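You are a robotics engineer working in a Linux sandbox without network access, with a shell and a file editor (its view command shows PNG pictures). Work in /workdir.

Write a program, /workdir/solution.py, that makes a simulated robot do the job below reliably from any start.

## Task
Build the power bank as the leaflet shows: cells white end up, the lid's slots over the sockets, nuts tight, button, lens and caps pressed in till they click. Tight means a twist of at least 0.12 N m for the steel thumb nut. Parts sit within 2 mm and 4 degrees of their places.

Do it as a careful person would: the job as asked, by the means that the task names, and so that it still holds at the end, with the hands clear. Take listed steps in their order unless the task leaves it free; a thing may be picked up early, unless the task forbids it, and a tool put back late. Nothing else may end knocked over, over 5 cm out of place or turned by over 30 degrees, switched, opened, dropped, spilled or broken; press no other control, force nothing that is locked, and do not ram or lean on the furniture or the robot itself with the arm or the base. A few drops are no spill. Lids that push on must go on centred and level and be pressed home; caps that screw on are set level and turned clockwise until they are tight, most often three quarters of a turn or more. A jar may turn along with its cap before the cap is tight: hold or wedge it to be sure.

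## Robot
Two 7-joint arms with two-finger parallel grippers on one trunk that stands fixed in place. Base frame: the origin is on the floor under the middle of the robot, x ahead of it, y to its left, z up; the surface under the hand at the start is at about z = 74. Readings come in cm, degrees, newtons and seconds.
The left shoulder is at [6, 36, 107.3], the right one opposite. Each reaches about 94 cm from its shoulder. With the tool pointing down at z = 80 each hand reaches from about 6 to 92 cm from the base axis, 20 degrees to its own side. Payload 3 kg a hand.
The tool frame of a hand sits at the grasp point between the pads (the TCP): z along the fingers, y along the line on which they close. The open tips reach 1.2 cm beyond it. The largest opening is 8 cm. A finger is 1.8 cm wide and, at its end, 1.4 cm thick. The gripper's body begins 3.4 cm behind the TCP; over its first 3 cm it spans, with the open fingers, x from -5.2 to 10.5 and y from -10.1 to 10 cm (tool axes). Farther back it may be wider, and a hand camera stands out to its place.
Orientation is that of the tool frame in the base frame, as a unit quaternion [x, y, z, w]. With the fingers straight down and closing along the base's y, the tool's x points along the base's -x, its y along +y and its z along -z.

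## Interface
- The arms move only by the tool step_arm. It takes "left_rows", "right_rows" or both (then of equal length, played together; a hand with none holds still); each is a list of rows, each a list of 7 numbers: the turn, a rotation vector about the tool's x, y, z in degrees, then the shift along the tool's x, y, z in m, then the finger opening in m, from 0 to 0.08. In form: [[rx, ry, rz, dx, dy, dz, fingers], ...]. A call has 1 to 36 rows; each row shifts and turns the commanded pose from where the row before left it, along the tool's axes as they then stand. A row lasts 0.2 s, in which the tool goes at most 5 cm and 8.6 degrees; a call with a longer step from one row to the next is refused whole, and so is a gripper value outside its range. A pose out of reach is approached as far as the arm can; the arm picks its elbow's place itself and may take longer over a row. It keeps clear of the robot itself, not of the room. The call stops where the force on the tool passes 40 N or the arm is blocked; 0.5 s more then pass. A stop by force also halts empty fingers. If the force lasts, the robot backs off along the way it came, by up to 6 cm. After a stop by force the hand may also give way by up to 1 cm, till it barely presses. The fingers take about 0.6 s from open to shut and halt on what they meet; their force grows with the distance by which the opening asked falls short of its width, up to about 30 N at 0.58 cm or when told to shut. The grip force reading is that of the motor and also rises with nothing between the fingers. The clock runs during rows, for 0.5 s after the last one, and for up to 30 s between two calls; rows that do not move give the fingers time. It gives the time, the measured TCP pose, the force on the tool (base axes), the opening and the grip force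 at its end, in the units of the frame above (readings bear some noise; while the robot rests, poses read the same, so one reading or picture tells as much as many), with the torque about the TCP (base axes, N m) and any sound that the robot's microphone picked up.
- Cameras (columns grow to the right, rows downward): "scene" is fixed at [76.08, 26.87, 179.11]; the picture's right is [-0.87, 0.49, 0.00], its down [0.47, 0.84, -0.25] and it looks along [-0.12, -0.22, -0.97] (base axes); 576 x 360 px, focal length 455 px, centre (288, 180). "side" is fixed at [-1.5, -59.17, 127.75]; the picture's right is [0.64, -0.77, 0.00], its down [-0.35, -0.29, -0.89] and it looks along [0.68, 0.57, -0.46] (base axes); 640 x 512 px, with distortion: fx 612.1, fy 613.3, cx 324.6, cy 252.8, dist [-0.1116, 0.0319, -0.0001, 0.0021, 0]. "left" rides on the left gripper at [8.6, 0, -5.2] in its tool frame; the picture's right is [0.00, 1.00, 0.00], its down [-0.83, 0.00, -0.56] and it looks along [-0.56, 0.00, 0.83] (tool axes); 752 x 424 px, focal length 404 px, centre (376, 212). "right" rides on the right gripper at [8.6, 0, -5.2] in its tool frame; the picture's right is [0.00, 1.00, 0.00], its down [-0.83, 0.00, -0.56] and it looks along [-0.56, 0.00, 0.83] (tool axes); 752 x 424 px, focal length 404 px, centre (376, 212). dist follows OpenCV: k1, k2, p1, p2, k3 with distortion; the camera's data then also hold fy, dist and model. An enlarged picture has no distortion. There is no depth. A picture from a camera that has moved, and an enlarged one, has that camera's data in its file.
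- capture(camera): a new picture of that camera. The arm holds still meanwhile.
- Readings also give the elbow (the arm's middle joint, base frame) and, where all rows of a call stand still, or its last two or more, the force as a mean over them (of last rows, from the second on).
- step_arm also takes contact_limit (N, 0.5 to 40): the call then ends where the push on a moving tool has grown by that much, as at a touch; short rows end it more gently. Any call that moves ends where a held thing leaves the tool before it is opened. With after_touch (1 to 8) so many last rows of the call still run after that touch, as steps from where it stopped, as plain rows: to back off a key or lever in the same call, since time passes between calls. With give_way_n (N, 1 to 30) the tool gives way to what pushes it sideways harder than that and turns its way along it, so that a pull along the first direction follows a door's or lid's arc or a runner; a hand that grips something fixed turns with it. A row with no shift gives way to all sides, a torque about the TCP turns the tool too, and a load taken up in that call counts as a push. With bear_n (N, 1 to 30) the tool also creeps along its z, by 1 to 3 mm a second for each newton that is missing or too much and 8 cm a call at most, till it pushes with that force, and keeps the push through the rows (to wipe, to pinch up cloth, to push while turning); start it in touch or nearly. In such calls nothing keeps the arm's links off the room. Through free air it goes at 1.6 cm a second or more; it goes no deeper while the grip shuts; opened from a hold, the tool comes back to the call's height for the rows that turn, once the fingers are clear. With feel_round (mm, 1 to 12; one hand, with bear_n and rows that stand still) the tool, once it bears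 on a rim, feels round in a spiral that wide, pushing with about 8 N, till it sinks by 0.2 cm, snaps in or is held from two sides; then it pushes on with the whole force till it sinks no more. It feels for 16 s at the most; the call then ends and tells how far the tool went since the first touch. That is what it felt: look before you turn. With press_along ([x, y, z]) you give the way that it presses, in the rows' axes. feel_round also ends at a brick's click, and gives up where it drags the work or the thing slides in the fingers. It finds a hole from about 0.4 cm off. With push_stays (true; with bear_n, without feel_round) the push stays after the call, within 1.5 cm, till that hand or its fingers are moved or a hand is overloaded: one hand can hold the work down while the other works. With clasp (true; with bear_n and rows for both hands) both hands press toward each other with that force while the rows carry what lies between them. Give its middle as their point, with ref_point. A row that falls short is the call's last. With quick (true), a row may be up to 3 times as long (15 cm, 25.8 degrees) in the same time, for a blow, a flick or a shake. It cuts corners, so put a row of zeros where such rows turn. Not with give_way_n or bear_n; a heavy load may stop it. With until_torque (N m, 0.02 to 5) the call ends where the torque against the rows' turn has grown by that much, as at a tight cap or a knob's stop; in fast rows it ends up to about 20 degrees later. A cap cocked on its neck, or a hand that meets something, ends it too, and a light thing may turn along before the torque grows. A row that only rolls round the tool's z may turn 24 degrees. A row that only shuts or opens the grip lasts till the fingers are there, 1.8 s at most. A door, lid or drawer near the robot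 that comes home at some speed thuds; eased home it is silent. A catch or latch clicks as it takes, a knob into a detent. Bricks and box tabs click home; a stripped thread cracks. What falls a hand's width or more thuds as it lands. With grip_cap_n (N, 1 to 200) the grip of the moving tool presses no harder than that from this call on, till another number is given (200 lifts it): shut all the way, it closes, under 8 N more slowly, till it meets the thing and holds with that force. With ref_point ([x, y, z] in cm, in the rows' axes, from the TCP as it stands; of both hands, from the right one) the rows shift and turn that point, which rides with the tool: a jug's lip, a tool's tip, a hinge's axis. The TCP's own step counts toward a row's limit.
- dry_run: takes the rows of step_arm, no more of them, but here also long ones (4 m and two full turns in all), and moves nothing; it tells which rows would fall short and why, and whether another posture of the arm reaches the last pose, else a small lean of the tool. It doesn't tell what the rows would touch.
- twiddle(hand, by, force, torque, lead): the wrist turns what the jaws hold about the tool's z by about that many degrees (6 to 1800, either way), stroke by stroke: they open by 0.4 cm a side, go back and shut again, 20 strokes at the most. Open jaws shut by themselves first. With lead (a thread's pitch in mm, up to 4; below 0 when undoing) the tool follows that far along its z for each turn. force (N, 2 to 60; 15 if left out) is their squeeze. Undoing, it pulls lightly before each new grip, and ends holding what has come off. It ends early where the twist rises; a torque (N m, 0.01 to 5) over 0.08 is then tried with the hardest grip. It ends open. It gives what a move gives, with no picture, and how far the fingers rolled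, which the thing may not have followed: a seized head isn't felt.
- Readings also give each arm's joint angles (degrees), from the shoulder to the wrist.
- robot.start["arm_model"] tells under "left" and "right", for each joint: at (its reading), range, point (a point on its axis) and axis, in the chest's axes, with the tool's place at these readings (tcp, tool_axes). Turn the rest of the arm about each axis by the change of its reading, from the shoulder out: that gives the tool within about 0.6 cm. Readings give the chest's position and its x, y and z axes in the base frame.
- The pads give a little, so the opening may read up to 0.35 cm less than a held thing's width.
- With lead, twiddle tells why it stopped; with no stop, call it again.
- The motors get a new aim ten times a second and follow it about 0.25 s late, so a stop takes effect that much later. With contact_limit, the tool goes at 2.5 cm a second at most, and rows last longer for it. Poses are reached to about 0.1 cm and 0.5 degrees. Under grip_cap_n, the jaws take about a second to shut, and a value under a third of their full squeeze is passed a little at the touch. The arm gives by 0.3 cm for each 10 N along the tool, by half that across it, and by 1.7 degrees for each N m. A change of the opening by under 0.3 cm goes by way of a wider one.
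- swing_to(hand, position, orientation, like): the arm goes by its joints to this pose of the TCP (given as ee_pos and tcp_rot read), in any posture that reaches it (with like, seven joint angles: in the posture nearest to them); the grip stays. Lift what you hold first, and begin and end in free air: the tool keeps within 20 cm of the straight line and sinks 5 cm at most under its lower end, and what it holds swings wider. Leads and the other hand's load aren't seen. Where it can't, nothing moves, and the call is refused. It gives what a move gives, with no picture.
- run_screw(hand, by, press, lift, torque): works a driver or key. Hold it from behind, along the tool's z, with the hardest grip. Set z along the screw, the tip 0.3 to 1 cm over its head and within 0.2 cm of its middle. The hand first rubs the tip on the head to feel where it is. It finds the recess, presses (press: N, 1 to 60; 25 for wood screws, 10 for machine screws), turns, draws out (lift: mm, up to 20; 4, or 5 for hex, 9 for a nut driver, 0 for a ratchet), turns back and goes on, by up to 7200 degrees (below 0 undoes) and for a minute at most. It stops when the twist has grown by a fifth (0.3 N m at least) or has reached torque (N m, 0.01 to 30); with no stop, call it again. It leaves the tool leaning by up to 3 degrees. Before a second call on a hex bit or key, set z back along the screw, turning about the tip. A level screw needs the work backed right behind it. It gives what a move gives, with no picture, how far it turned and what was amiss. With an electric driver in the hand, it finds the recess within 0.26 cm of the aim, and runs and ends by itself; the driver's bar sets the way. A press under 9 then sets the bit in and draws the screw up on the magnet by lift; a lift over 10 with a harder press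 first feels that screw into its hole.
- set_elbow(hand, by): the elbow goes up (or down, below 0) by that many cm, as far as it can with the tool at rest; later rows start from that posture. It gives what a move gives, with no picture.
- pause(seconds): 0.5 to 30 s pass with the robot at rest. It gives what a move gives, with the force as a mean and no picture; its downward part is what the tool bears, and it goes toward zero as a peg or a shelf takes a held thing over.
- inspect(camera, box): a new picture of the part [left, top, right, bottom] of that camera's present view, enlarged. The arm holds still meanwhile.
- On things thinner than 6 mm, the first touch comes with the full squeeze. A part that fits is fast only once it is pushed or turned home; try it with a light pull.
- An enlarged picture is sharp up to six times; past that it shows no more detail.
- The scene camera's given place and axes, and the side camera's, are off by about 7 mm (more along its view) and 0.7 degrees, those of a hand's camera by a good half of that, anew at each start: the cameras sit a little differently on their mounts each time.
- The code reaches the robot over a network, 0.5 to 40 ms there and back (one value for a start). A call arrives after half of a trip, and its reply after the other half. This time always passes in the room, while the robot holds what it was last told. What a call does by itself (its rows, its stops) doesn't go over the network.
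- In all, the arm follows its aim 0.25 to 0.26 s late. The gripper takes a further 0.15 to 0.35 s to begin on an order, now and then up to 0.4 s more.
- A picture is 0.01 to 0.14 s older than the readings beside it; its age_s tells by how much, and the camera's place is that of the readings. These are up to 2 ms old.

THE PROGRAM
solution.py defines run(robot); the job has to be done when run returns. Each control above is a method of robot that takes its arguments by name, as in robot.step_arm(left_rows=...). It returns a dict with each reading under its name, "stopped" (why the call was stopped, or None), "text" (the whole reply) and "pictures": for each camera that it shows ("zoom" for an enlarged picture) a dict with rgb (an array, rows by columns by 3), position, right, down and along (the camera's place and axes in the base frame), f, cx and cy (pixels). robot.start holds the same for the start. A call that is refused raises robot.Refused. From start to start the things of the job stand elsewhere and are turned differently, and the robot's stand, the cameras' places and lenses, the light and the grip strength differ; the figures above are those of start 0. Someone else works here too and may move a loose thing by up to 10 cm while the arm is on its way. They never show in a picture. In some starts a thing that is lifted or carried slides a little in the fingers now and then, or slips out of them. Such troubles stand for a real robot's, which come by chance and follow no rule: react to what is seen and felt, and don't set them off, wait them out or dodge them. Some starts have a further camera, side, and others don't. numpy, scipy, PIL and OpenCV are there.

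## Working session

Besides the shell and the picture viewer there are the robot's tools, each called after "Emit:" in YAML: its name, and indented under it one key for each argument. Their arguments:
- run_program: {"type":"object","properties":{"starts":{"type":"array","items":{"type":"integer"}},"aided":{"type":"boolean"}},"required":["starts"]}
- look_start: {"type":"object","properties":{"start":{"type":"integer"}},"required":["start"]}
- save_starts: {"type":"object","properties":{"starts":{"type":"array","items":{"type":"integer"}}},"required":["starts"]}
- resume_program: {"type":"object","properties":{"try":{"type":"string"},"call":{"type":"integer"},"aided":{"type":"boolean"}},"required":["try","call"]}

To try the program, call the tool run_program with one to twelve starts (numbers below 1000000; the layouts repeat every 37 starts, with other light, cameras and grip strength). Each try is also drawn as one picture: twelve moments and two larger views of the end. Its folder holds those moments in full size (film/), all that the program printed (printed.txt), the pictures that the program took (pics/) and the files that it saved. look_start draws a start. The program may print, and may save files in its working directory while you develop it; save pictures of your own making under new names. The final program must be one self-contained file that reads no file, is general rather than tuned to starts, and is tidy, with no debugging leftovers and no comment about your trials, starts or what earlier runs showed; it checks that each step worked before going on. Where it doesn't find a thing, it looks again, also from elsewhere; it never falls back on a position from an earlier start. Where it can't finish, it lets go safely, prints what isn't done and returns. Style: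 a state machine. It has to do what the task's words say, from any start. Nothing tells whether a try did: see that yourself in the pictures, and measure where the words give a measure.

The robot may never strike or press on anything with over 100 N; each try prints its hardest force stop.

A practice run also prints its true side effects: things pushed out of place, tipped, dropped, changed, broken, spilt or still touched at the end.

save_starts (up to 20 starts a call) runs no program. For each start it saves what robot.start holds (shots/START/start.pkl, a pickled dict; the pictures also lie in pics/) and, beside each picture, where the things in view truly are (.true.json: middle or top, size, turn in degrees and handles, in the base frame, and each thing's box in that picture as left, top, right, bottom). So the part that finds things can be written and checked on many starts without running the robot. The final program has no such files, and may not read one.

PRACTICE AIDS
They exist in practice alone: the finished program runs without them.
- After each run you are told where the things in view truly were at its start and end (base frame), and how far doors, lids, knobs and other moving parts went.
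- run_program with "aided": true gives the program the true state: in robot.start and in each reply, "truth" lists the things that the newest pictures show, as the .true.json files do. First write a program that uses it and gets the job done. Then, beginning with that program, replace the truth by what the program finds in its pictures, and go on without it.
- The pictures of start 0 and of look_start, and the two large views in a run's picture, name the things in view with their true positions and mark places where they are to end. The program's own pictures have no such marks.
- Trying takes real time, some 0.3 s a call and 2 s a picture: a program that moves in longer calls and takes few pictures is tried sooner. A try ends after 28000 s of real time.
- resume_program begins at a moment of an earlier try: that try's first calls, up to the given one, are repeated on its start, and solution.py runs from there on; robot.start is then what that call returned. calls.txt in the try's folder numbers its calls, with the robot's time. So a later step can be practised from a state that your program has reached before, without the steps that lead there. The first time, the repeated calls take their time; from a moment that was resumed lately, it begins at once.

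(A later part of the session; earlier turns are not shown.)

```bash
cd /workdir; cat src/f_kinds.py src/g_finding.py
```

```text
# ----------------------------------------------------------------------------------------------
# The kinds of part: how each looks, how it can lie and how it can be held
# ----------------------------------------------------------------------------------------------

UPRIGHT, INVERTED, ON_SIDE, KEELED, ON_END = np.eye(4), turn(EX, 180), turn(EX, 90), turn(EX, 56), turn(EY, 90)
TILTS = (0, 15, -15, 30, -30, 40, -40)


@dataclass(eq=False)
class Hold:
    grip: np.ndarray        # the tool's pose in the part's frame
    width: float
    cost: float
    seats: bool             # whether the part may be put in its place from this hold


def holds(tips, width, tilt=0, spin=0, cost=0.0, seats=False):
    """The fingertips' middle at a point, closing along y (before the spin), tilted from straight down.

    There are two such holds, with the camera on either side.
    """
    grip = turn(EZ, spin) @ shift(*tips) @ turn(EY, -tilt) @ DOWN @ shift(0, 0, -FINGER_TIP)
    return [Hold(grip @ turn(EZ, roll), width, cost, seats) for roll in (0, 180)]


def from_above(lowest, width, tilts=(0,), along=0.0, cost=0.0, seats=(0,), spin=0):
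    """Holds in which the fingers reach down to a height. Tilted pads are set so that their lower corner grips."""
    return [hold for tilt in tilts
            for hold in holds((along + 0.35 * np.sign(tilt), 0, lowest + FINGER_HALF_WIDTH * abs(math.sin(math.radians(tilt)))),
                              width, tilt, spin, cost + abs(tilt) / 25 + abs(along) / 4, tilt in seats)]


def from_below(highest, width, tilts=(0,), along=0.0, cost=0.0):
    return [Hold(INVERTED @ hold.grip, width, hold.cost, False) for hold in from_above(-highest, width, tilts, along, cost)]


def by_the_neck(length, width, radius):
    """Holds on the narrow lower end of a nut or a plug: along its axis, or across it with a corner of the pads."""
    highest = length - 0.06
    return (from_below(highest, width, (0, 12, -12, 22, -22))
            + from_below(highest, width, along=0.35, cost=0.3) + from_below(highest, width, along=-0.35, cost=0.3)
            + holds((radius - 0.1, 0, highest - FINGER_HALF_WIDTH), width, 90, cost=1.5)
            + holds((0.1 - radius, 0, highest - FINGER_HALF_WIDTH), width, -90, cost=1.5))


def by_the_head(lowest, width):
    return (from_above(lowest, width, TILTS)
            + from_above(lowest, width, along=0.35, cost=0.4) + from_above(lowest, width, along=-0.35, cost=0.4))


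@dataclass(eq=False)
class Kind:
    name: str
    shape: Shape
    count: int
    colour: tuple           # Lab
    colour_spread: tuple
    symmetry: int           # the least turn about its z after which it is the same
    rests: list             # the ways in which it can lie
    parks: list             # those in which it may be put down
    holds: list
    force: float = 15.0     # of the grip

    @property
    def middle(self):
        return self.shape.ball[0]

    @cached_property
    def size(self):
        return float(np.ptp(self.shape.skin, axis=0).max())

    @property
    def small(self):
        return self.size < 2

    @cached_property
    def turns(self):
        return [turn(EZ, angle) for angle in range(0, 360, self.symmetry)]

    def yaws(self, rest, step):
        """The headings in which it looks different when it lies that way."""
        period = self.symmetry if abs(rest[2, 2]) > 0.99 else 360
        return np.linspace(0, period, max(1, round(period / step)) if period > ROUND else 1, endpoint=False)

    def resting(self, rest, x, y, level, yaw=0.0):
        """The pose in which it lies that way on a level, with its middle over x and y."""
        pose = rest @ shift(*-self.middle)
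        return flat(x, y, level - apply(pose, self.shape.skin)[:, 2].min(), yaw) @ pose

    def likeness(self, colours):
        return np.exp(-0.5 * (((colours - np.float32(self.colour)) / np.float32(self.colour_spread)) ** 2).sum(-1))


ROUND = 15
BOTH_WAYS, ALL_WAYS = [UPRIGHT, INVERTED], [UPRIGHT, INVERTED, ON_SIDE, KEELED]
CELL = Kind("cell", cell_shape(), 8, (50, -30, 18), (25, 10, 10), ROUND, [UPRIGHT, ON_SIDE], [UPRIGHT],
            from_above(4.8, 1.82, TILTS, seats=(0, 15, -15)) + from_above(5.35, 1.82, cost=0.8)
            + [hold for z in (2.2, 1.2) for hold in holds((0.78, 0, z), 1.82, 90, cost=1.0)])
CHARGER = Kind("charging board", charger_shape(), 1, (31, 10, -29), (18, 7, 10), 360, [UPRIGHT], [],
               from_above(5.2, 0.15))
BAR = Kind("contact bar", bar_shape(), 2, (41, 42, 23), (18, 10, 9), 180, BOTH_WAYS, BOTH_WAYS,
           [hold for along in (0, 1.2, -1.2, 2.3, -2.3, 3.2, -3.2)
            for hold in from_above(0.15, 2.2, (0, 14, -14, 28, -28), along) + from_below(0.72, 2.2, (0, 14, -14, 28, -28), along)
            + from_above(0.42, 2.2, along=along, cost=1.5, seats=())])
SOCKET_BOARD = Kind("socket board", socket_board_shape(), 1, (36, -24, 11), (12, 7, 7), 360, BOTH_WAYS, [],
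                    from_above(-0.6, 5.0) + from_above(0.25, 3.0, (0, 15, -15), cost=1.5, spin=90))
SLEEVE = Kind("sleeve", sleeve_shape(), 1, (30, 0, -19), (18, 6, 8), 180, [UPRIGHT, ON_SIDE], [UPRIGHT],
              from_above(5.6, 5.97, TILTS, seats=(0, 15, -15))
              + [hold for wall, spin in ((2.9, 0), (4.7, 90)) for tilt in TILTS
                 for hold in holds((0, wall, 6.2), 0.2, tilt, spin, 1.5 + abs(tilt) / 25)], 25.0)
LID = Kind("lid", lid_shape(), 1, (58, 0, -4), (12, 4, 4), 360, BOTH_WAYS, BOTH_WAYS,
           from_above(-0.4, 6.0) + [hold for along in (0, 2.2, -2.2) for hold in
                                    from_above(0.1, 6.0, (0, 15, -15), along, 0.6) + from_below(0.6, 6.0, along=along)])
NUT = Kind("nut", nut_shape(), 2, (72, 0, 0), (30, 5, 5), ROUND, ALL_WAYS, BOTH_WAYS,
           from_above(0.2, 1.8, TILTS) + from_above(0.55, 1.8, cost=0.5)
           + from_above(0.2, 1.8, along=0.35, cost=0.5, seats=()) + by_the_neck(0.416, 1.2, 0.9))
BUTTON = Kind("button", plug_shape(0.346, 0.647, 1.35, 0.6), 1, (45, 33, 42), (20, 10, 12), ROUND, ALL_WAYS, [INVERTED],
              by_the_head(0.69, 1.3) + from_above(0.35, 1.3, TILTS, cost=1.0, seats=()) + by_the_neck(0.59, 0.69, 0.647))
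LENS = Kind("lens", plug_shape(0.498, 0.8, 1.5, 0.57), 1, (75, -1, 7), (22, 5, 5), ROUND, ALL_WAYS, BOTH_WAYS,
            by_the_head(0.69, 1.6) + from_above(0.35, 1.6, TILTS, cost=1.0, seats=()) + by_the_neck(0.59, 1.0, 0.8))
CAP = Kind("cap", cap_shape(), 2, (16, 0, 0), (12, 7, 7), 180, [*ALL_WAYS, ON_END], BOTH_WAYS,
           by_the_head(0.72, 0.97) + from_above(0.72, 1.58, TILTS, cost=0.6, spin=90)
           + by_the_neck(0.65, 0.45, 0.78)
           + [Hold(turn(EZ, 90) @ hold.grip, 1.22, hold.cost + 0.3, False) for hold in by_the_neck(0.65, 1.22, 0.48)])
KINDS = [CELL, CHARGER, BAR, SOCKET_BOARD, SLEEVE, LID, NUT, BUTTON, LENS, CAP]


@dataclass(eq=False)
class Part:
    kind: Kind
    pose: np.ndarray
    score: float = 0.0          # the share of its edges that were seen
    evidence: float = 0.0       # how many more of them than chance would give
    sure: bool = False          # whether it is known well enough to be gripped

    @property
    def body(self):
        return self.kind.shape, self.pose

    @property
    def middle(self):
        return apply(self.pose, self.kind.middle)

    @property
    def skin(self):
        return apply(self.pose, self.kind.shape.skin)


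# ----------------------------------------------------------------------------------------------
# Finding things in pictures
# ----------------------------------------------------------------------------------------------

BASE, TRAY, RACK, LEAFLET = base_shape(), tray_shape(), rack_shape(), leaflet_shape()
LEAST_MERIT = 0.2
STANDING = [1, 1, 0.02, 0.05, 0.05, 5]       # the spread of a pose that is free only on its level


def showing(views, shape, pose, screens=(), most=6):
    """The views that show most of a shape."""
    points = apply(pose, shape.points[::3])
    shares = [view.shows(points, screens=screens).mean() for view in views]
    return [views[k] for k in np.argsort(shares)[::-1][:most] if shares[k] > max(0.05, 0.3 * max(shares))]


def find_furniture(wide_views, views, shape, yaws, screens=()):
    """The pose of a large thing that stands on the table, or None."""
    found = [(0.35, None)]
    for guess in sweep(wide_views, shape, [flat(68, -5, TABLE, yaw) for yaw in yaws], (35, 52), 0.5, 5):
        if near := showing(views, shape, guess):
            pose = fit_pose(near, shape, guess, STANDING, 0.6, screens)
            found.append((support(near, shape, pose, screens, 0.1), pose))
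    return max(found, key=lambda pair: pair[0])[1]


def top_of(things, points):
    """The height of the highest of the things over each point, or the table's."""
    tops = np.full(len(points), TABLE)
    for shape, pose in things:
        for normals, offsets in shape.solids:
            normals = normals @ pose[:3, :3].T
            room = offsets + normals @ pose[:3, 3] - points[:, :2] @ normals[:, :2].T
            heights = room / np.where(np.abs(normals[:, 2]) < 1e-6, 1e-6, normals[:, 2])
            up = normals[:, 2] > -1e-6
            top = heights[:, up].min(1)
            tops = np.where(top >= heights[:, ~up].max(1), np.maximum(tops, top), tops)
    return tops


def colour_match(views, part, screens=()):
    """How far the pictures have the part's colour at its place, and not all round it."""
    kind, points = part.kind, part.skin[::1 + len(part.kind.shape.skin) // 150]
    inside, around = [np.zeros(1)], [np.zeros(1)]
    for view in views:
        if (shown := view.shows(points, screens=screens)).any():
            middle, pixels = view.project(part.middle), view.project(points)
            inside.append(kind.likeness(view.sample((middle + 0.8 * (pixels[shown] - middle))[None], view.colours)[0]))
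            rim = cv2.convexHull(np.float32(pixels))[:, 0] - middle
            rim *= 1 + 0.7 * view.scale(part.middle) / np.linalg.norm(rim, axis=1, keepdims=True)
            around.append(kind.likeness(view.sample((middle + rim)[None], view.colours)[0]))
    spill = np.concatenate(around).mean() * (kind.likeness(TABLE_LAB) < 0.1)
    inside = np.sort(np.concatenate(inside))
    return max(float(inside[len(inside) // 2:].mean() - 1.5 * spill), 0.0)


def fit_part(views, kind, guess, reach_cm, screens, lean=0.0):
    """Fits a part that is free on its level, and may lean by about so many degrees."""
    pose = fit_pose(views, kind.shape, guess, [0.5, 0.5, 0.02 + 0.04 * lean, 0.1 + lean, 0.1 + lean, 10], reach_cm,
                    screens, about=shift(*apply(guess, kind.middle)))
    hits = edge_hits(views, kind.shape, pose, screens, 0.04)
    return Part(kind, pose, hits.sum() / max(len(hits), 20), float((hits - 0.45).sum()))


def fit_near(views, kind, point, radius, levels, screens, step):
    """The way in which a part of this kind lies near a point, as far as the views bear it out."""
    turn_step = float(np.clip(math.degrees(4 * step / kind.size), 7.5, 20))
    fits = []
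    for rest in kind.rests:
        poses = [kind.resting(rest, *point[:2], level, yaw) for level in levels for yaw in kind.yaws(rest, turn_step)]
        fits.append(max((fit_part(views, kind, guess, 1.3 * step, screens)
                         for guess in sweep(views, kind.shape, poses, radius, step, 2)), key=lambda part: part.evidence))
    best = max(fits, key=lambda part: part.evidence)
    if len(levels) > 1 or best.score < 0.7:
        leaning_fit = max((fit_part(views, kind, fit.pose, max(2 * step, 0.06 * kind.size), screens, 12) for fit in fits),
                          key=lambda part: part.evidence)
        if leaning_fit.evidence > best.evidence and leaning_fit.score > best.score + 0.08:
            return leaning_fit
    return best


def seeds(masks, kind, ground, count):
    """Points where the pictures have something unexplained of this kind's colour, the likeliest first."""
    peaks = []
    for view, taken in masks.items():
        scale = view.f / (view.eye[2] - TABLE)
        likeness = kind.likeness(view.colours) * ~taken
        if kind.small:
            edges = np.linalg.norm(view.edge_field(1)[..., :2], axis=2) * ~taken
            for shape, pose in ground:
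                for pixel in np.round(view.project(apply(pose, shape.points))).astype(int).tolist():
                    cv2.circle(edges, pixel, round(0.62 * shape.spacing * scale), 0, -1)
            likeness = likeness * cv2.GaussianBlur(edges, (0, 0), 0.25 * scale)
        likeness = cv2.GaussianBlur(np.float32(likeness), (0, 0), min(0.3 * kind.size, 0.6) * scale)
        rows, columns = np.nonzero((likeness == cv2.dilate(likeness, np.ones((15, 15)))) & (likeness > 0.02))
        for pixel, worth in zip(np.c_[columns, rows], likeness[rows, columns]):
            point = view.on_level(pixel, TABLE + kind.middle[2])
            peaks.append((worth, view.on_level(pixel, top_of(ground, point[None])[0] + kind.middle[2])))
    chosen = []
    for _, point in sorted(peaks, key=lambda peak: -peak[0]):
        if within_reach(point) and all(distance(point[:2], other[:2]) > min(0.6 * kind.size, 3) for other in chosen):
            chosen.append(point)
    return chosen[:count]


def within_reach(point):
    return math.hypot(point[0] - 6, abs(point[1]) - 36) < 92 and abs(point[1]) < 68 and point[0] > 30


class Bench:
    """What stands and lies on the table."""

    def __init__(self, base):
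        self.base = base
        self.furniture = {}         # the pose of each large thing's shape
        self.built = []
        self.loose = []

    def ground(self):
        """What parts may lie on."""
        return [(shape, pose) for shape, pose in self.furniture.items() if shape is not LEAFLET]

    def fixed(self):
        return [(BASE, self.base), *self.furniture.items(), *(part.body for part in self.built)]

    def things(self, but=None):
        return self.fixed() + [part.body for part in self.loose if part is not but]

    def missing(self, kind):
        return kind.count - sum(part.kind is kind for part in self.built + self.loose)

    def levels(self, point, radius):
        """The heights of what a part near this point may be lying on."""
        around = point + radius * np.array([[0, 0, 0], EX, -EX, EY, -EY])
        return np.unique(top_of([*self.ground(), (BASE, self.base)], around).round(2))[:2]

    def homes(self):
        """The places that tray and rack hold ready, as (kind, pose)."""
        tray, rack = self.furniture.get(TRAY), self.furniture.get(RACK)
        homes = [] if rack is None else [(CELL, rack @ shift(x, y, 0.4)) for x, y in RACK_HOLES]
        if tray is not None:
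            homes += [(CHARGER, tray @ shift(-7.5, 8.5, 0.42) @ turn(EX, -3)),
                      (SOCKET_BOARD, tray @ shift(-7.5, 0, 2.16)), (LID, tray @ shift(6.5, 7, 2.16))]
        return homes

    def adopt(self, candidates):
        """Takes the best candidates that are still wanted and not in the place of another part."""
        for part in sorted(candidates, key=lambda part: -part.score):
            crowded = any(other.kind.shape.hides(apply(inverse(other.pose), part.middle[None]),
                                                 apply(inverse(other.pose), part.middle), 0.5)[0]
                          for other in self.loose + self.built)
            if part.score > LEAST_MERIT and self.missing(part.kind) > 0 and not crowded:
                self.loose.append(part)

    def rated(self, views, part):
        part.score *= math.sqrt(colour_match(views, part, self.things()))
        return part

    def take_stock(self, wide_views, views):
        """Finds all that is on the table in the pictures of a survey."""
        self.furniture, self.loose = {}, []
        for shape, yaws in ((LEAFLET, np.arange(-125, -54, 2.5)), (TRAY, np.arange(-135, -44, 2.5)),
                            (RACK, np.arange(-180, 0, 6))):
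            if (pose := find_furniture(wide_views, views, shape, yaws, self.fixed())) is not None:
                self.furniture[shape] = pose
        for view in wide_views + views:
            view.balance(self.fixed())
        at_home = []
        for kind, pose in self.homes():
            if self.missing(kind) and (near := showing(views, kind.shape, pose, self.fixed(), 4)):
                part = fit_part(near, kind, pose, 0.25, self.fixed(), 3 * (kind is CHARGER))
                at_home.append(part if kind is CHARGER else self.rated(near, part))
        self.adopt(part for part in at_home if part.score > 1.5 * LEAST_MERIT)
        for group in ([SLEEVE, SOCKET_BOARD, CHARGER, LID], [CELL, BAR], [NUT, BUTTON, LENS, CAP]):
            solid = [thing for thing in self.things() if thing[0] not in (TRAY, RACK)]
            masks = {view: view.cover(solid, 0.15) | ~view.open for view in (wide_views if SLEEVE in group else views)}
            self.adopt([part for kind in group if self.missing(kind) for part in self.candidates(views, masks, kind)])

    def candidates(self, views, masks, kind):
        for point in seeds(masks, kind, self.ground(), self.missing(kind) + 4):
            upright = kind.resting(UPRIGHT, *point[:2], point[2] - kind.middle[2])
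            if near := showing(views, kind.shape, upright, self.fixed(), 4):
                yield self.rated(near, fit_near(near, kind, point, 0.45 * kind.size + 0.2,
                                                self.levels(point, 0.25 * kind.size + 0.4), self.things(),
                                                0.1 if kind.small else 0.25))
```

```bash
cd /workdir; cat src/h_room.py src/k_job.py; cat dev/mk; cat dev/xl.py dev/dv.py dev/tfind.py dev/tclose.py dev/e22.py
```

```text
# ----------------------------------------------------------------------------------------------
# Room for the hands. Nothing on the table overhangs, so a map of heights tells where a hand fits,
# and a hand that fits can come and go straight from above.
# ----------------------------------------------------------------------------------------------

class Relief:
    def __init__(self, things, centre, radius, pitch):
        self.pitch, self.count = pitch, round(2 * radius / pitch)
        self.corner = np.asarray(centre[:2], float) - radius
        heights = np.zeros((self.count, self.count), np.float32)
        for shape, pose in things:
            if distance(apply(pose, shape.ball[0])[:2], centre[:2]) < 1.5 * radius + shape.ball[1]:
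                for solid, corners in zip(shape.solids, shape.corners):
                    self.add(heights, solid, apply(pose, corners), pose)
        self.widened = {0: heights}

    def add(self, heights, solid, corners, pose):
        outline = cv2.convexHull(np.round((corners[:, :2] - self.corner) / self.pitch * 16).astype(np.int32))
        low = np.clip(outline.min((0, 1)) // 16 - 1, 0, self.count)
        high = np.clip(outline.max((0, 1)) // 16 + 2, 0, self.count)
        if (high > low).all():
            mask = cv2.fillConvexPoly(np.zeros((high - low)[::-1], np.uint8), outline - np.int32(16 * low), 1, shift=4)
            rows, columns = np.nonzero(mask) + low[::-1, None]
            normals = solid[0] @ pose[:3, :3].T
            up = normals[:, 2] > 0.05
            places = np.c_[columns, rows] * self.pitch + self.corner
            tops = ((solid[1] + normals @ pose[:3, 3])[up] - places @ normals[up, :2].T) / normals[up, 2]
            heights[rows, columns] = np.maximum(heights[rows, columns], np.minimum(tops.min(1), corners[:, 2].max()) - TABLE)

    def intrusion(self, points, margin):
        """How far the points would have to rise to be clear of all that is within the margin of them."""
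        cells = round(margin / self.pitch)
        if cells not in self.widened:
            self.widened[cells] = cv2.dilate(self.widened[0],
                                             cv2.getStructuringElement(cv2.MORPH_ELLIPSE, (2 * cells + 1,) * 2))
        index = np.clip((points[..., :2] - self.corner) / self.pitch + 0.5, 0, self.count - 1).astype(int)
        return (self.widened[cells][index[..., 1], index[..., 0]] + TABLE - points[..., 2]).max(-1)


def table_relief(things):
    return Relief(things, (60, 0), 85, 0.25)


def gripper_shape():
    """The gripper's body, its camera and the wrist, in the tool's frame."""
    shape = Shape().block(0, 0, -10.3, -3.4, 6.6, 20.4).block(-4.2, 0, -9, -4.0, 2.0, 9)
    return shape.block(6.9, 0, -9.5, -3.4, 7.2, 5).barrel(0, 0, -25, -10.3, 5.5)


GRIPPER = gripper_shape()
GRIPPER_POINTS = GRIPPER.skin[np.unique(np.round(GRIPPER.skin / 0.9), axis=0, return_index=True)[1]]
WRIST_BALL = 7.0 * np.array([unit(p) for p in itertools.product((-1, 0, 1), (-1, 0, 1), (-1, -0.4, 0)) if any(p)])


def finger_points(opening):
    """Points on both fingers, which widen from their tips, in the tool's frame."""
    square = [(a, b) for a in np.linspace(-1, 1, 7) for b in np.linspace(0, 1, 6)]
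    rim = [(a, b) for a, b in square if abs(a) == 1 or b in (0, 1)]
    points = np.array([(a * (FINGER_HALF_WIDTH + 0.045 * up), opening / 2 + b * min(FINGER_THICKNESS + 0.31 * up, 2.65),
                        FINGER_TIP - up) for up in np.arange(0, 4.7, 0.33) for a, b in (rim if up else square)])
    return np.vstack([points, points * [1, -1, 1]])


def body_points(hand, pose):
    """Points on a hand's gripper and wrist at this pose."""
    return np.vstack([apply(pose, GRIPPER_POINTS), hand.wrist(pose) + WRIST_BALL])


# ----------------------------------------------------------------------------------------------
# The job, as a state machine: each state is a method that returns the next one
# ----------------------------------------------------------------------------------------------

SURVEY_STOPS = [(47, 19, -29), (65, 17, -29), (83, 17, -28)]     # x, and y for the left and the right camera
CALIBRATION_VIEWS = [(175, 80, 27, 5), (90, 56, 27, 0), (0, 56, 28, 11), (0, 35, 32, 0), (-45, 56, 27, 0)]


class Job:
    def __init__(self, robot):
        self.rig = Rig(robot)
        self.bench = None
        self.pictures = []          # of the last survey, as (hand, wide view, enlarged quarters)

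    def travel(self, hand, goal, load=None, **options):
        """Goes up, across and down to the goal, high enough for the hand and for the load's points."""
        relief = table_relief(self.bench.things() if self.bench else [])
        own = np.vstack([finger_points(max(hand.opening, options.get("opening", 0)))[::5],
                         np.zeros((0, 3)) if load is None else load])
        start, end = (placed(pose, (*pose[:2, 3], TABLE)) for pose in (hand.aim, goal))
        height = TABLE
        for pose in [start, *hand.line(start, end, pace=3, degrees=15)]:
            points = np.vstack([body_points(hand, pose), apply(pose, own)])
            height = max(height, TABLE + 2 + relief.intrusion(points, 2), 2 * TABLE + 12.5 - points[:, 2].min())
        return hand.move(*(placed(pose, (*pose[:2, 3], max(height, pose[2, 3]))) for pose in (hand.aim, goal)), goal,
                         **options)

    def park(self, hand):
        home = pointing((42, 40 * hand.side, 108))
        if distance(hand.aim[:3, 3], home[:3, 3]) > 1:
            self.travel(hand, home)

    def survey(self, aside=(0, 0)):
        self.pictures = []
        for x, *ys in SURVEY_STOPS:
            ways = {}
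            for hand, y in zip(self.rig.hands, ys):
                hand.opening = MAX_OPENING
                goal = hand.seeing((x + aside[0], y + aside[1], TABLE), 46, tipped(0, 34.3), 180)
                ways[hand] = hand.way(placed(hand.aim, (*hand.aim[:2, 3], max(hand.aim[2, 3], 110))), goal) + [goal] * 2
            self.rig.play(ways)
            for hand in self.rig.hands:
                size = hand.picture_size
                corners = [size * (a, b) for a in (0, 0.44) for b in (0, 0.44)]
                self.pictures.append((hand, hand.picture(), [hand.picture(np.r_[c, c + 0.56 * size]) for c in corners]))

    def calibrate(self, hand, base):
        views = []
        for azimuth, elevation, away, aside in CALIBRATION_VIEWS:
            yaw = -hand.side * azimuth
            direction = tipped(yaw if elevation < 56 else yaw + 180, abs(56 - elevation))
            hand.move(hand.seeing(apply(base, (0, 0, 3)) + aside * hand.side * EY, away, direction, yaw), rest=2, opening=4)
            views.append(hand.zoom(apply(base, BASE.skin), 1.0))
        fingers = [(hand.picture(np.tile(hand.picture_size, 2) * (0.266, 0.533, 0.734, 1)), finger_edges(hand.width))]
        base, mount = rough_mount(views, BASE, base, hand.mount)
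        base, hand.mount = fit_mount(views, fingers, BASE, base, STANDING, mount, 0.2)
        return base, support(views, BASE, base)

    def viewpoints(self, part):
        """A hand and two poses from which its camera sees a part well, from different sides."""
        things = self.bench.things(but=part)
        relief, points = table_relief(things), part.skin[::1 + len(part.skin) // 40]
        options = []
        for hand, lean, yaw in itertools.product(self.rig.hands, (0, 15, 30), range(0, 360, 30)):
            pose = hand.seeing(part.middle, 24 + 0.2 * lean, tipped(hand.heading(part.middle), lean), yaw)
            pose[2, 3] = max(pose[2, 3], TABLE + 14)
            if hand.reaches(pose) and relief.intrusion(body_points(hand, pose), 2) < -2:
                eye = (pose @ hand.mount)[:3, 3]
                hidden = np.any([shape.hides(apply(inverse(at), points), apply(inverse(at), eye), 0.2)
                                 for shape, at in things if apply(at, shape.skin)[:, 2].max() > points[:, 2].min() + 0.3],
                                axis=0)
                steep = angle_between(eye - part.middle, EZ)
                options.append((hidden.mean() + 0.004 * abs(steep - 36) + 0.003 * hand.stretch(pose)
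                                + 0.0005 * abs(hand.roll(pose)), hand, pose, eye))
        _, hand, first, eye = min(options, key=lambda option: option[0])
        second = min((option for option in options if option[1] is hand), key=lambda option: option[0] + 0.02 * abs(
            angle_between(option[3] - part.middle, eye - part.middle) - 47))[2]
        return hand, [first, second]

    def close_views(self, part):
        hand, poses = self.viewpoints(part)
        self.park(self.rig.other(hand))
        views = []
        for pose in poses:
            self.travel(hand, pose, rest=2)
            views.append(hand.zoom(part.skin, 1.2))
        return views
#!/bin/bash
cd /workdir; cat src/*.py dev/xl.py "$@" > solution.py; python3 -m py_compile solution.py && wc -l solution.py
# ---- development helpers (not part of the solution) ----
import pickle,time
np.set_printoptions(precision=3,suppress=True,linewidth=170)
def keep(name,obj):
    def slim(o):
        if isinstance(o,View):
            return dict(view=1,png=cv2.imencode('.png',o.rgb)[1].tobytes(),f=o.f,cx=o.centre[0]+.5,cy=o.centre[1]+.5,tool=o.tool,mount=inverse(o.tool)@o.pose,width=getattr(o,'width',None))
        if isinstance(o,dict): return {k:slim(v) for k,v in o.items()}
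        if isinstance(o,(list,tuple)): return [slim(v) for v in o]
        return o
    pickle.dump(slim(obj),open(name+'.pkl','wb'))
_pic=Hand.picture
def _picture(self,box=None):
    v=_pic(self,box); v.width=self.width; return v
Hand.picture=_picture
def said(rig):
    skip=('left_','right_','chest','time_s','truth','left joints','right joints')
    return ' | '.join(l for l in rig.reply['text'].split('\n') if l and not l.startswith(skip))
def rig0(robot):
    if 'left' not in robot.start.get('pictures',{}):
        fake=dict(f=403.7,cx=376,cy=212,rgb=np.zeros((424,752,3)))
        robot.start['pictures']=dict(left=fake,right=fake)
    rig=Rig(robot); N=rig.left.mount
    rig.right.mount=N@twist([-0.319,-0.071,0.2,0.181,0.167,-0.225]); rig.left.mount=N@twist([-0.211,-0.194,-0.187,-0.015,-0.189,0.022])
    return rig
BASE0=flat(69.003,5.005,74.0,-90.02)
def lift(p,dz): return shift(0,0,dz)@p
def at_z(p,z): return placed(p,np.r_[p[:2,3],z])
def travel(h,goal,z=TRAVEL_HEIGHT,**k):
    z=max(z,goal[2,3]); return h.move(at_z(h.aim,max(z,h.aim[2,3])),at_z(goal,z),goal,**k)
def err(h,goal=None): 
    g=h.aim if goal is None else goal; return np.r_[h.pose[:3,3]-g[:3,3],untwist(h.pose@inverse(g))[3:]]
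def log(h,tag,goal=None): print(tag,'z',round(h.pose[2,3]-TABLE,2),'err',err(h,goal).round(2),'F',h.force.round(1),'w',h.width,'gf',h.rig.reply[h.name+'_gripper_force'],'t',h.rig.reply['time_s'],said(h.rig))
def grip(yaw,tip): return pointing((0,0,tip+FINGER_TIP),-EZ,yaw)
OUT={}
def xpick(h,shape,P,g,wide,tag,spread=[.3,.3,.05,1,1,3],cap=15,rnd=False):
    travel(h,lift(P@g,5),opening=wide,rest=2)
    v=h.zoom(apply(P,shape.skin),.6); Q=fit_pose([v],shape,P,spread,.3); print(tag,'found',untwist(inverse(P)@Q),support([v],shape,Q)); OUT[tag+'_pre']=v
    P=placed(P,Q[:3,3]) if rnd else Q
    goal=P@g
    h.move(lift(goal,.8),pace=2); s=h.move(goal,pace=.4,contact_limit=5); log(h,'at')
    h.move(opening=0,rest=1,grip_cap_n=cap); log(h,'shut')
    g=inverse(P)@h.pose; g[1,3]=0 if abs(g[1,1])>.9 else g[1,3]
    h.move(lift(h.aim,2),pace=1); 
    return g
def xinhand(h,shape,g,tag,spread=[.2,.1,.1,2,2,2]):
    P=h.pose@inverse(g); v=h.zoom(apply(P,shape.skin),.4); OUT[tag+'_in']=v
    Q=fit_pose([v],shape,P,spread,.2); print(tag,'in hand',untwist(inverse(P)@Q),support([v],shape,Q)); OUT[tag+'_inpose']=Q
    return inverse(Q)@h.pose
def xput(h,shape,S,g,tag,entry,release,wide,limit=4,spread=[.2,.1,.1,2,2,2]):
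    travel(h,lift(S@g,entry+1.5),rest=2,pace=3,z=max(TRAVEL_HEIGHT,(S@g)[2,3]+entry+2))
    g=xinhand(h,shape,g,tag,spread); goal=S@g
    h.move(lift(goal,entry+.5),pace=1); h.move(lift(goal,entry+.2),pace=.2); log(h,'near')
    s=h.move(lift(goal,release),pace=0.15 if entry-release<2 else .3,contact_limit=limit); log(h,'down',goal)
    if wide is not None:
        h.move(opening=wide,rest=3); h.move(lift(h.aim,4),pace=1.5,rest=2); xcheck(h,shape,S,tag)
    return g
def xcheck(h,shape,S,tag):
    v=h.zoom(apply(S,shape.skin),.6); OUT[tag+'_seat']=v
    Q=fit_pose([v],shape,S,[.15,.15,.3,1,1,1],.3); print(tag,'seated',untwist(inverse(S)@Q),support([v],shape,Q))
def park(h): travel(h,pointing((42,38*h.side,108)),z=102)
_said=said
def said(rig): return _said(rig).replace('the force on the tool changed by as much as was asked; the commanded pose now lies on the row\'s line, as far along as the tool got','TOUCH')
def truthof(rig,name,near):
    t=[t for t in rig.reply.get('truth',[]) if name in t['name']] if isinstance(rig.reply.get('truth'),list) else [t for t in rig.reply['truth']['things'] if name in t['name']]
    return min(t,key=lambda t:distance(t['centre'][:2],near[:2]))
def xget(h,name,shape,P,g,wide,tag,**k):
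    for attempt in range(4):
        travel(h,lift(P@g,5),opening=wide,rest=2)
        try:
            t=truthof(h.rig,name,P[:3,3])
            if distance(t['centre'][:2],P[:2,3])>.25: print('moved',t); P=flat(*t['centre'][:2],P[2,3],yaw_of(P)+wrap(t['yaw']-yaw_of(P),180))
        except Exception as e: print('no truth',e)
        G=xpick(h,shape,P,g,wide,tag,**k); w=h.width
        s=h.move(lift(h.aim,3),pace=2,rest=3); log(h,'lifted')
        if h.width>.5*w and w>.05: return G
    raise RuntimeError('lost')
import glob,pickle,sys,os,time,json
_src=''.join(open(f).read() for f in sorted(glob.glob('/workdir/src/*.py')))
open('/tmp/_src.py','w').write(_src)
exec(compile(_src,'/tmp/_src.py','exec'))
np.set_printoptions(precision=3,suppress=True,linewidth=160)
def load(f): return pickle.load(open(f,'rb'))
def toolof(r,h):
    T=shift(*r[h+'_ee_pos']); T[:3,:3]=Rotation.from_quat(r[h+'_tcp_rot']).as_matrix(); return T
NOM=twist([8.645,0,-5.24,-26.82,-26.82,87.1])
def oldview(f,m=None):
    p=load(f); g=frame(p['position'],p['along'],p['right'])
    return View(p,g@inverse(NOM),NOM if m is None else NOM@twist(m))
def overlay(view,items,scale=1,gain=1.0,own=True):
    im=np.clip(255*(view.rgb[:,:,::-1]/255.)**(1/gain),0,255).astype(np.uint8)
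    im=cv2.resize(im,None,fx=scale,fy=scale,interpolation=cv2.INTER_CUBIC)
    for k,(shape,pose) in enumerate(items):
        others=[it for j,it in enumerate(items) if j!=k] if own else []
        pts,n=view.visible_edges(shape,pose,others)
        for p in view.project(apply(pose,pts)):
            q=((p+0.5)*scale-0.5)*16
            cv2.circle(im,(int(q[0]),int(q[1])),14,[(0,255,255),(255,0,255),(255,255,0)][k%3],-1,cv2.LINE_AA,4)
    return im
def grid(ims,cols,out='/workdir/v/a.png',rot=False,scale=1):
    ims=list(ims)
    if rot: ims=[i[::-1,::-1] for i in ims]
    h=max(i.shape[0] for i in ims); w=max(i.shape[1] for i in ims)
    ims=[np.pad(i,((0,h-i.shape[0]),(0,w-i.shape[1]),(0,0))) for i in ims]
    while len(ims)%cols: ims.append(np.zeros_like(ims[0]))
    im=np.vstack([np.hstack(ims[i:i+cols]) for i in range(0,len(ims),cols)])
    if scale!=1: im=cv2.resize(im,None,fx=scale,fy=scale,interpolation=cv2.INTER_AREA)
    cv2.imwrite(out,im)
def label(im,t,org=(4,14)):
    im=np.ascontiguousarray(im); cv2.putText(im,str(t),org,0,0.5,(0,0,0),3); cv2.putText(im,str(t),org,0,0.5,(0,255,255),1); return im
def dimfit(groups,p0,reaches,fixed=(),sig=0.15):
    """groups: list of (views, build(p)->(shape,pose), screens). Fits the numbers in p on edges."""
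    names=[k for k in p0 if k not in fixed]; p=dict(p0)
    for reach in reaches:
        ms=[];cols=[]
        for views,build,screens in groups:
            shape,pose=build(p)
            alt=[build({**p,k:p[k]+1e-4}) for k in names]
            for v in views:
                eye=apply(inverse(pose),v.eye); P,T=shape.edges(eye)
                keep=shape.visible(P,T,eye); keep[keep]=v.shows(apply(pose,P[keep]),screens=screens)
                pts,n=v.visible_edges(shape,pose,screens); m=match_edges(v,shape,pose,reach,screens)
                base=(v.project(apply(pose,P[keep]))*n).sum(1); J=[]
                for s,po in alt:
                    Q,_=s.edges(apply(inverse(po),v.eye))
                    J.append(((v.project(apply(po,Q[keep]))*n).sum(1)-base)/1e-4 if len(Q)==len(P) else 0*base)
                ms.append(m); cols.append(np.array(J).T.reshape(len(base),len(names)))
        sp=np.array([2. if k.rstrip('0123456789') in('x','y','z','yaw','tx','ty') else sig for k in names])
        st=robust_step(ms,cols,np.zeros(len(names)),sp,reach)
        for k,d in zip(names,st): p[k]+=float(d)
    print('median px',[round(float(np.median(np.abs(m.misses[m.weights>.5]))),2) for m in ms if (m.weights>.5).any()][:16]); print({k:round(v,3) for k,v in p.items() if k in names})
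    return p
def got(f):
    def fat(o):
        if isinstance(o,dict) and o.get('view')==1:
            v=View(dict(o,rgb=cv2.imdecode(np.frombuffer(o['png'],np.uint8),1)),o['tool'],o['mount'],[(finger_solids(o['width']),o['tool'])]); v.width=o['width']; return v
        if isinstance(o,dict): return {k:fat(v) for k,v in o.items()}
        if isinstance(o,list): return [fat(v) for v in o]
        return o
    return fat(load(f))
def bgr(v,gain=1.0): return overlay(v,[],gain=gain)

def scene(s):
    """survey views with calibrated mounts"""
    f=sorted(glob.glob(f'/workdir/runs/*_start{s}/out.pkl'))[-1]; o=got(f)
    cal='/032_' in f and load('/workdir/data/cal.pkl').get(s) or {**{h:c['mount'] for h,c in o['cal'].items()},'base':o['cal']['right']['base']}
    for q in o['survey']:
        for v in [q['full'],*q['tiles']]: v.set_mount(cal[q['hand']])
    o['base']=cal['base']; o['fulls']=[q['full'] for q in o['survey']]; o['tiles']=[t for q in o['survey'] for t in q['tiles']]
    return o
def ortho(views,z=74.,res=8,xr=(28,104),yr=(-66,56)):
    xs=np.arange(xr[1],xr[0],-1/res); ys=np.arange(yr[1],yr[0],-1/res)
    P=np.stack([*np.meshgrid(xs,ys,indexing='ij'),np.full((len(xs),len(ys)),z)],-1)
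    best=np.full(P.shape[:2],1e9); im=np.zeros(P.shape[:2]+(3,),np.uint8)
    for v in views:
        px=v.project(P).astype(np.float32); ok=cv2.remap(v.open.astype(np.uint8),px[...,0],px[...,1],cv2.INTER_NEAREST)>0
        d=np.where(ok,np.linalg.norm(P-v.eye,axis=2),1e9); m=d<best; best[m]=d[m]
        im[m]=cv2.remap(v.rgb[:,:,::-1],px[...,0],px[...,1],cv2.INTER_LINEAR)[m]
    return im
def tri(*pairs):
    A=np.zeros((3,3));b=np.zeros(3)
    for v,px in pairs:
        d=unit(v.rays(px)); M=np.eye(3)-np.outer(d,d); A+=M; b+=M@v.eye
    return np.linalg.solve(A,b)
def bench(s):
    d=load(f'/workdir/data/bench{s}.pkl'); B=Bench(d['base']); B.furniture={k:p for k,p in zip((LEAFLET,TRAY,RACK),d['furn']) if p is not None}
    B.loose=[Part([k for k in KINDS if k.name==n][0],p,sc) for n,p,sc in d['loose']]; return B
def crop(v,pt,half,px=120,items=(),gain=1.3):
    c=v.project(pt); r=half*v.scale(pt); k=px/(2*r)
    M=np.array([[k,0,px/2-k*c[0]],[0,k,px/2-k*c[1]]]); im=cv2.warpAffine(bgr(v,gain),M,(px,px),flags=cv2.INTER_CUBIC)
    for sh,po in items:
        for q in v.project(apply(po,v.visible_edges(sh,po)[0]))@M[:,:2].T+M[:,2]: cv2.circle(im,(int(q[0]*16),int(q[1]*16)),10,(0,255,255),-1,cv2.LINE_AA,4)
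    return im
def oblique(vs,pt):
    c=[v for v in vs if v.shows(pt,margin=25)[0]]
    return sorted(c,key=lambda v:-distance(v.eye[:2],pt[:2]))

def mode(p):
    u=p.pose[2,:3]; k=np.abs(u).argmax(); return ('+-'[int(u[k]<0)]+'xyz'[k])+('' if abs(u[k])>.997 else f'~{math.degrees(math.acos(abs(u[k]))):.0f}')
KIND={k.name:k for k in KINDS}
exec(open('/workdir/dev/dv.py').read())
_ad=Bench.adopt
def ad(self,c):
    c=list(c); _ad(self,c); self.rej=getattr(self,'rej',[])+[p for p in c if p not in self.loose and all(distance(p.middle[:2],q.middle[:2])>1.2 or q.kind is not p.kind for q in self.loose)]
Bench.adopt=ad
def mode(p):
    u=p.pose[2,:3]; k=np.abs(u).argmax(); return ('+-'[int(u[k]<0)]+'xyz'[k])+('' if abs(u[k])>.997 else f'~{math.degrees(math.acos(abs(u[k]))):.0f}')
for s in map(int,sys.argv[1:]):
    o=scene(s); t=time.time(); B=Bench(o['base']); B.take_stock(o['fulls'],o['tiles'])
    errs=[min([distance(th['centre'][:2],p.middle[:2]) for p in B.loose if p.kind.name in th['name']]+[99]) for th in o['truth']]
    print(s,'t',round(time.time()-t),'maxerr',[(th['name'],th['centre'],round(e,1)) for th,e in zip(o['truth'],errs) if e>.3],'missing',[k.name for k in KINDS if B.missing(k)])
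    print('    min big',min((round(p.score,2),p.kind.name) for p in B.loose if not p.kind.small),' '.join(f'{p.kind.name}{mode(p)}:{p.score:.2f}' for p in B.loose if p.kind.small or mode(p)!='+z'))
    print('    rej',' '.join(f'{p.kind.name}@{p.middle[0]:.0f},{p.middle[1]:.0f}:{p.score:.2f}' for p in sorted(B.rej,key=lambda p:-p.score)[:5]))
    pickle.dump(dict(base=B.base,furn=[B.furniture.get(k) for k in(LEAFLET,TRAY,RACK)],loose=[(p.kind.name,p.pose,p.score) for p in B.loose]),open(f'/workdir/data/bench{s}.pkl','wb'))
exec(open('/workdir/dev/dv.py').read())
for s in map(int,sys.argv[1:]):
    o=scene(s); B=bench(s); msg=[s]; t=time.time()
    for c in o['close']:
        k=KIND[c['kind']]; m=apply(c['pose'],k.middle)
        if k is CHARGER: continue
        scr=B.fixed()+[p.body for p in B.loose if distance(p.middle,m)>1]
        for v in c['views']: v.balance(B.things())
        fs=[fit_near(c['views'],q,m,.7,B.levels(m,.25*k.size+.4),scr,.05 if k.small else .15) for q in([NUT,LENS] if k in(NUT,LENS) else [k])]
        msg.append('/'.join(f'{f.kind.name[:4]}{mode(f)}:{f.score:.2f}c{colour_match(c["views"],f,scr):.1f}' for f in fs))
    print(*msg,round(time.time()-t))
def run(robot):
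    J=Job(robot); rig=J.rig; out=dict(cal={},truth=robot.start.get('truth'))
    J.survey(); out['survey']=[dict(hand=h.name,full=w,tiles=t) for h,w,t in J.pictures]
    wide=[w for _,w,_ in J.pictures]; tiles=[v for _,_,t in J.pictures for v in t]
    B=find_furniture(wide,wide,BASE,range(-180,0,10)); msg=[]
    for h in rig.hands:
        J.park(rig.other(h)); P,s=J.calibrate(h,B); out['cal'][h.name]=dict(mount=h.mount,base=P); msg+=[P[:2,3].round(2),round(s,2)]
    for h,w,t in J.pictures:
        for v in[w,*t]: v.set_mount(h.mount)
    J.bench=Bench(P); J.bench.take_stock(wide,tiles); out['close']=[]
    for p in sorted(J.bench.loose,key=lambda p:p.middle[1]):
        if p.kind.small or p.kind in(BAR,CHARGER):
            out['close'].append(dict(kind=p.kind.name,pose=p.pose,views=J.close_views(p)))
            if rig.reply['stopped']: msg.append(rig.reply['stopped'])
    print(*msg,[k.name for k in KINDS if J.bench.missing(k)]); keep('out',out)
```

```bash
cd /workdir; for f in e13 e15 e17 e18 e19 e20; do echo "#### $f"; cat dev/$f.py; done; ls runs | tail -50; ls shots/0 shots/0/pics; df -h . | tail -1
```

```text
#### e13
def run(robot):
    rig=rig0(robot); h=rig.right
    bar=bar_shape(); S=BASE0@flat(0,-1.65,7.03,180)
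    P=flat(85.72,-25.8,74,104.1); G=inverse(P)@pointing((85.72-.08,-25.8,74+1.2+.28),tipped(14,5),104.1)
    xget(h,'bar',bar,P,G,2.8,'b1',cap=30); g=xinhand(h,bar,grip(0,.2),'b1x',[.3,.1,.3,2,2,2])
    g=xput(h,bar,S,g,'b1',1.0,.75,None)
    h.move(lift(h.aim,-.2),pace=.1,contact_limit=3); log(h,'more',S@g)
    h.move(opening=2.7,rest=3); h.move(lift(h.aim,4),pace=1.5,rest=2); xcheck(h,bar,S,'b1')
    sb=socket_board_shape(); S=BASE0@shift(0,0,7.89)
    g=xget(h,'socket',sb,flat(67.49,-12,76.167,-90),grip(180,-.72),5.8,'sb',cap=20)
    g=xput(h,sb,S,g,'sb',2.4,.85,5.6)
    park(h); h=rig.left
    sl=sleeve_shape(); S=BASE0@shift(0,0,.92)
    g=xget(h,'sleeve',sl,flat(77.497,24.577,74,-53.07),grip(0,7.73-2.2),7.2,'sl',cap=25)
    g=xput(h,sl,S,g,'sl',7.3,5,None,limit=4)
    OUT['sl_mid']=h.picture()
    h.move(lift(S@g,-.3),pace=.4,contact_limit=5); log(h,'home',S@g)
    keep('out',OUT)
#### e15
def run(robot):
    rig=rig0(robot); h=rig.left
    h.move(opening=7.2,rest=3); h.move(lift(h.aim,5),pace=2,rest=2); xcheck(h,sleeve_shape(),BASE0@shift(0,0,1.1),'sl')
    park(h); h=rig.right
    lid=lid_shape(); S=BASE0@shift(0,0,8.83)
    g=xget(h,'lid',lid,flat(74.5,-25.98,76.16,-90),grip(180,-.5),6.8,'lid',cap=20)
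    g=xput(h,lid,S,g,'lid',1.5,.65,6.6)
    h.move(at_z(h.aim,74+9.53+1.2+1.5),opening=0,rest=2); h.move(at_z(h.aim,74+9.53+1.2-.3),pace=.15,contact_limit=5); log(h,'lid top')
    h.move(lift(h.aim,5),rest=2); xcheck(h,lid,S,'lid2')
    park(h); h=rig.left
    nut=nut_shape(); S=BASE0@flat(-3.8,0,9.53,90)
    g=xget(h,'nut',nut,flat(62.9,18.7,74,0),grip(0,.2),2.8,'n0',cap=15,rnd=True)
    g=xput(h,nut,S,g,'n0',.8,0,None,limit=3,spread=[.2,.1,.1,2,2,.01])
    OUT['n0_on']=h.zoom(apply(S,nut.skin),2)
    rig.call('twiddle',hand='left',by=360,force=15,torque=.16,lead=.8); h.aim=h.pose; log(h,'tw'); print(tool_yaw(h.pose))
    OUT['n0_tw']=h.zoom(apply(S,nut.skin),2)
    keep('out',OUT)
#### e17
def run(robot):
    rig=rig0(robot); h=rig.left; nut=nut_shape(); S=BASE0@flat(-3.8,0,9.53,90)
    def tq(tag): print(tag,'yaw',round(tool_yaw(h.pose),1),'T',rig.reply['left_ft_torque'],'F',h.force,'w',h.width,'gf',rig.reply['left_gripper_force'],'t',rig.reply['time_s'],said(rig),[t['yaw'] for t in rig.reply['truth'] if 'nut' in t['name'] or 'lid' in t['name']])
    G=pointing(apply(S,(0,0,.35+1.2)),-EZ,60)
    t0=time.time()
    h.move(G,rest=2); tq('at'); h.move(G,rest=2); tq('at')
    h.move(opening=0,grip_cap_n=200); tq('shut')
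    for k in range(8):
        rig.play({h:[h.aim@turn(EZ,2.5*(j+1)) for j in range(4)]+[h.aim@turn(EZ,10)]*3},until_torque=.3); tq('roll')
    h.move(opening=2.8,rest=2); tq('open')
    rig.call('twiddle',hand='left',by=200,force=30,torque=.16,lead=.8); h.aim=h.pose; tq('tw'); print(time.time()-t0)
#### e18
def run(robot):
    rig=Rig(robot); T={}; out=dict(survey=[],cal={},close=[])
    def note(r):
        for t in r.get('truth') or []:
            L=T.setdefault(t['name'],[])
            L[:]=[u for u in L if distance(u['centre'],t['centre'])>1.0]+[t]
    ins=robot.inspect; cap=robot.capture
    class R:
        start=robot.start
        def __getattr__(s,k):
            def f(**a):
                r=getattr(robot,k)(**a); note(r); s.last=r; return r
            return f
    rig.robot=R()
    for h in rig.hands: h.opening=8
    for x,ys in((48,(18,-28)),(76,(16,-28))):
        ways={h:h.way(placed(h.aim,np.r_[h.aim[:2,3],max(h.aim[2,3],110)]),h.seeing((x,y,TABLE),46,tipped(0,34.3),180)) for h,y in zip(rig.hands,ys)}
        s=rig.play({h:w+w[-1:]*2 for h,w in ways.items()})
        if s: print(s)
        for h in rig.hands:
            out['survey'].append(dict(hand=h.name,full=h.picture(),tiles=[h.picture([i,j,i+420,j+237]) for i in(0,332) for j in(0,187)]))
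    out['truth0']={k:list(v) for k,v in T.items()}
    b=T['power bank base'][0]; B=flat(*b['centre'][:2],74,b['yaw']); sk=apply(B,base_shape().skin)
    small=[t for n in('steel thumb nut','power button','torch lens','dust cap','contact bar') for t in T.get(n,[])]
    for h in rig.hands:
        o=rig.other(h); o.move(pointing((40,42*o.side,112),-EZ,0) if h is rig.right else pointing((45,42*o.side,114),tipped(0,34),180))
        vs=[]; c=apply(B,(0,0,3)); hd=h.heading(c)
        for az,el,dist in((175,80,27),(90,56,27),(0,56,28),(-45,56,27),(0,35,32)):
            yaw=hd-h.side*az if az else 0; d=tipped(yaw if az<170 else yaw+180,abs(56-el))
            travel(h,h.seeing(c,dist,d,yaw),rest=2,z=h.aim[2,3] if vs else 104,opening=4); vs.append(h.zoom(sk,1.0))
        out['cal'][h.name]=dict(views=vs,finger=h.picture([200,226,552,424]))
        for t in small:
            c=np.array(t['centre'])
            if (c[1]>-8)!=(h is rig.left): continue
            hd=h.heading(c); m=5.5 if 'bar' in t['name'] else 2.2; vs=[]
            for yaw,tips in((hd+180,(34.3,)),(hd-90*h.side,(0,10,20,30,40)),(hd,(0,10,20,30))):
                for tip in tips:
                    G=h.seeing(c,27,tipped(hd,tip),yaw)
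                    if h.stretch(G)<70: break
                h.move(G,rest=2,opening=8); vs.append(h.zoom([c],m))
            out['close'].append(dict(hand=h.name,name=t['name'],views=vs,truth=[u for u in rig.robot.last.get('truth',[]) if u['name']==t['name'] and distance(u['centre'],c)<2],first=t))
        h.move(lift(h.aim,10))
    out['truth1']=T
    keep('out',out)
#### e19
def run(robot):
    import collections
    def names(tag,r): print(tag,dict(collections.Counter(t['name'][-8:] for t in r.get('truth') or [])),list(r['pictures']))
    rig=rig0(robot); names('start',robot.start)
    names('pause',robot.pause(seconds=.5))
    h=rig.left; h.move(h.seeing((65,0,TABLE),30,tipped(0,34.3),180)); names('move',rig.reply)
    names('cap',robot.capture(camera='left')); names('insp',robot.inspect(camera='left',box=[300,150,450,240]))
    names('pause',robot.pause(seconds=.5)); names('scene',robot.inspect(camera='scene',box=[200,100,400,240]))
    names('elbow',robot.set_elbow(hand='left',by=1))
#### e20
def press(h,S,top,tag):
    P=pointing(apply(S,(0,0,top+1.2)),-EZ,tool_yaw(h.aim))
    h.move(lift(P,1.5),opening=h.width+.8,rest=1); h.move(opening=0,rest=1,grip_cap_n=200)
    h.move(lift(P,.7),pace=.4)
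    for lim in (3,10,20):
        h.move(lift(P,-.6),pace=.1,contact_limit=lim); log(h,tag+f'press{lim}',P)
    h.move(lift(P,4),pace=2,rest=2)
def run(robot):
    rig=rig0(robot); a,b=rig.right,rig.left
    b.move(lift(b.aim,8)); park(b)
    FLIP=turn(EX,180)
    for tag,shape,xy,total,X,wide in (('bu',plug_shape(.347,.647,1.315),(54.21,-14.01),1.393,-1.3,1.8),('le',plug_shape(.498,.8,1.3),(50.31,-8.36),1.54,1.3,2.0)):
        P=flat(*xy,74+total,0)@FLIP
        g=FLIP@grip(0,-.53)
        g=xpick(a,shape,P,g,wide,tag,cap=15,rnd=True); log(a,'lifted')
        A=pointing((52,-2,100),EY,0)
        gb=grip(0,.69); best=None
        Bg=A@inverse(g)@min((turn(EZ,k)@gb for k in(0,180)),key=lambda q:(A@inverse(g)@q)[0,0])
        far=Bg@shift(0,0,-4)
        a.move(lift(a.aim,10),pace=3)
        b.opening=wide+.8
        w={a:a.way(A,pace=3),b:b.way(Bg@shift(0,0,-10),far)}
        print(rig.play({h:p+p[-1:]*2 for h,p in w.items()})); log(a,'A'); log(b,'B')
        P=a.pose@inverse(g); vs=[h.zoom(apply(P,shape.skin),.5) for h in(a,b)]; OUT[tag+'_ho']=vs
        sc=[(finger_solids(a.width),a.pose)]
        Q=fit_pose(vs,shape,P,[.1,.1,.1,3,3,.01],.15,sc); print('ho',untwist(inverse(P)@Q),support(vs,shape,Q,sc)); OUT[tag+'_hop']=Q
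        Bg=Q@inverse(P)@Bg
        b.move(Bg@shift(0,0,-1),pace=1); b.move(Bg,pace=.2,contact_limit=3); log(b,'Bat')
        b.move(opening=0,grip_cap_n=15); log(b,'Bshut'); log(a,'A')
        g=inverse(Q)@b.pose
        a.move(opening=wide,rest=2); a.move(a.aim@shift(0,0,-6),pace=2); log(b,'Bhas')
        w={a:a.way(pointing((45,-25,100))),b:b.way(pointing((58,8,98)),pace=3)}; rig.play(w)
        S=BASE0@flat(X,1.7,9.53-.605,90); S=S@turn(EZ,-tool_yaw(S@g))
        g=xput(b,shape,S,g,tag,.62,-.1,None,limit=8,spread=[.15,.1,.1,3,3,.01])
        b.move(opening=wide+.4,rest=2); b.move(lift(b.aim,3),rest=2); xcheck(b,shape,S,tag)
        press(b,S,total,tag); xcheck(b,shape,S,tag+'2'); park(b)
    cap=cap_shape(); S=BASE0@flat(-1.3,-1.7,9.53-.65,0)
    g=xpick(b,cap,flat(56.014,-2.069,74,53),grip(0,.72),2.2,'cap',cap=15); log(b,'lifted')
    g=xput(b,cap,S,g,'cap',.65,-.1,None,limit=8)
    b.move(opening=1.6,rest=2); b.move(lift(b.aim,3),rest=2); xcheck(b,cap,S,'cap'); press(b,S,1.385,'cap'); xcheck(b,cap,S,'cap2')
    keep('out',OUT)
008_start39
008_start40
009_start0
010_start0
011_start37
011_start39
012_start39
013_start0
014_start0
015_start0
016_start0
017_start0
017_start111
017_start148
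017_start37
017_start74
018_start0
018_start74
019_start0
020_start0
021_start0
022_start0
023_start0
024_start0
025_start0
026_start0
027_start0
028_start185
028_start186
029_start185
030_start185
031_start0
032_start185
032_start186
032_start187
032_start188
032_start189
032_start190
032_start191
032_start192
032_start193
032_start194
032_start195
032_start196
033_start191
033_start199
033_start200
033_start202
033_start205
033_start207
shots/0:
pics
start.pkl

shots/0/pics:
000_left.json
000_left.png
000_left.true.json
000_right.json
000_right.png
000_right.true.json
000_scene.json
000_scene.png
000_scene.true.json
000_side.json
000_side.png
000_side.true.json
/dev/vda        252G  2.5G   79G   4% /
```

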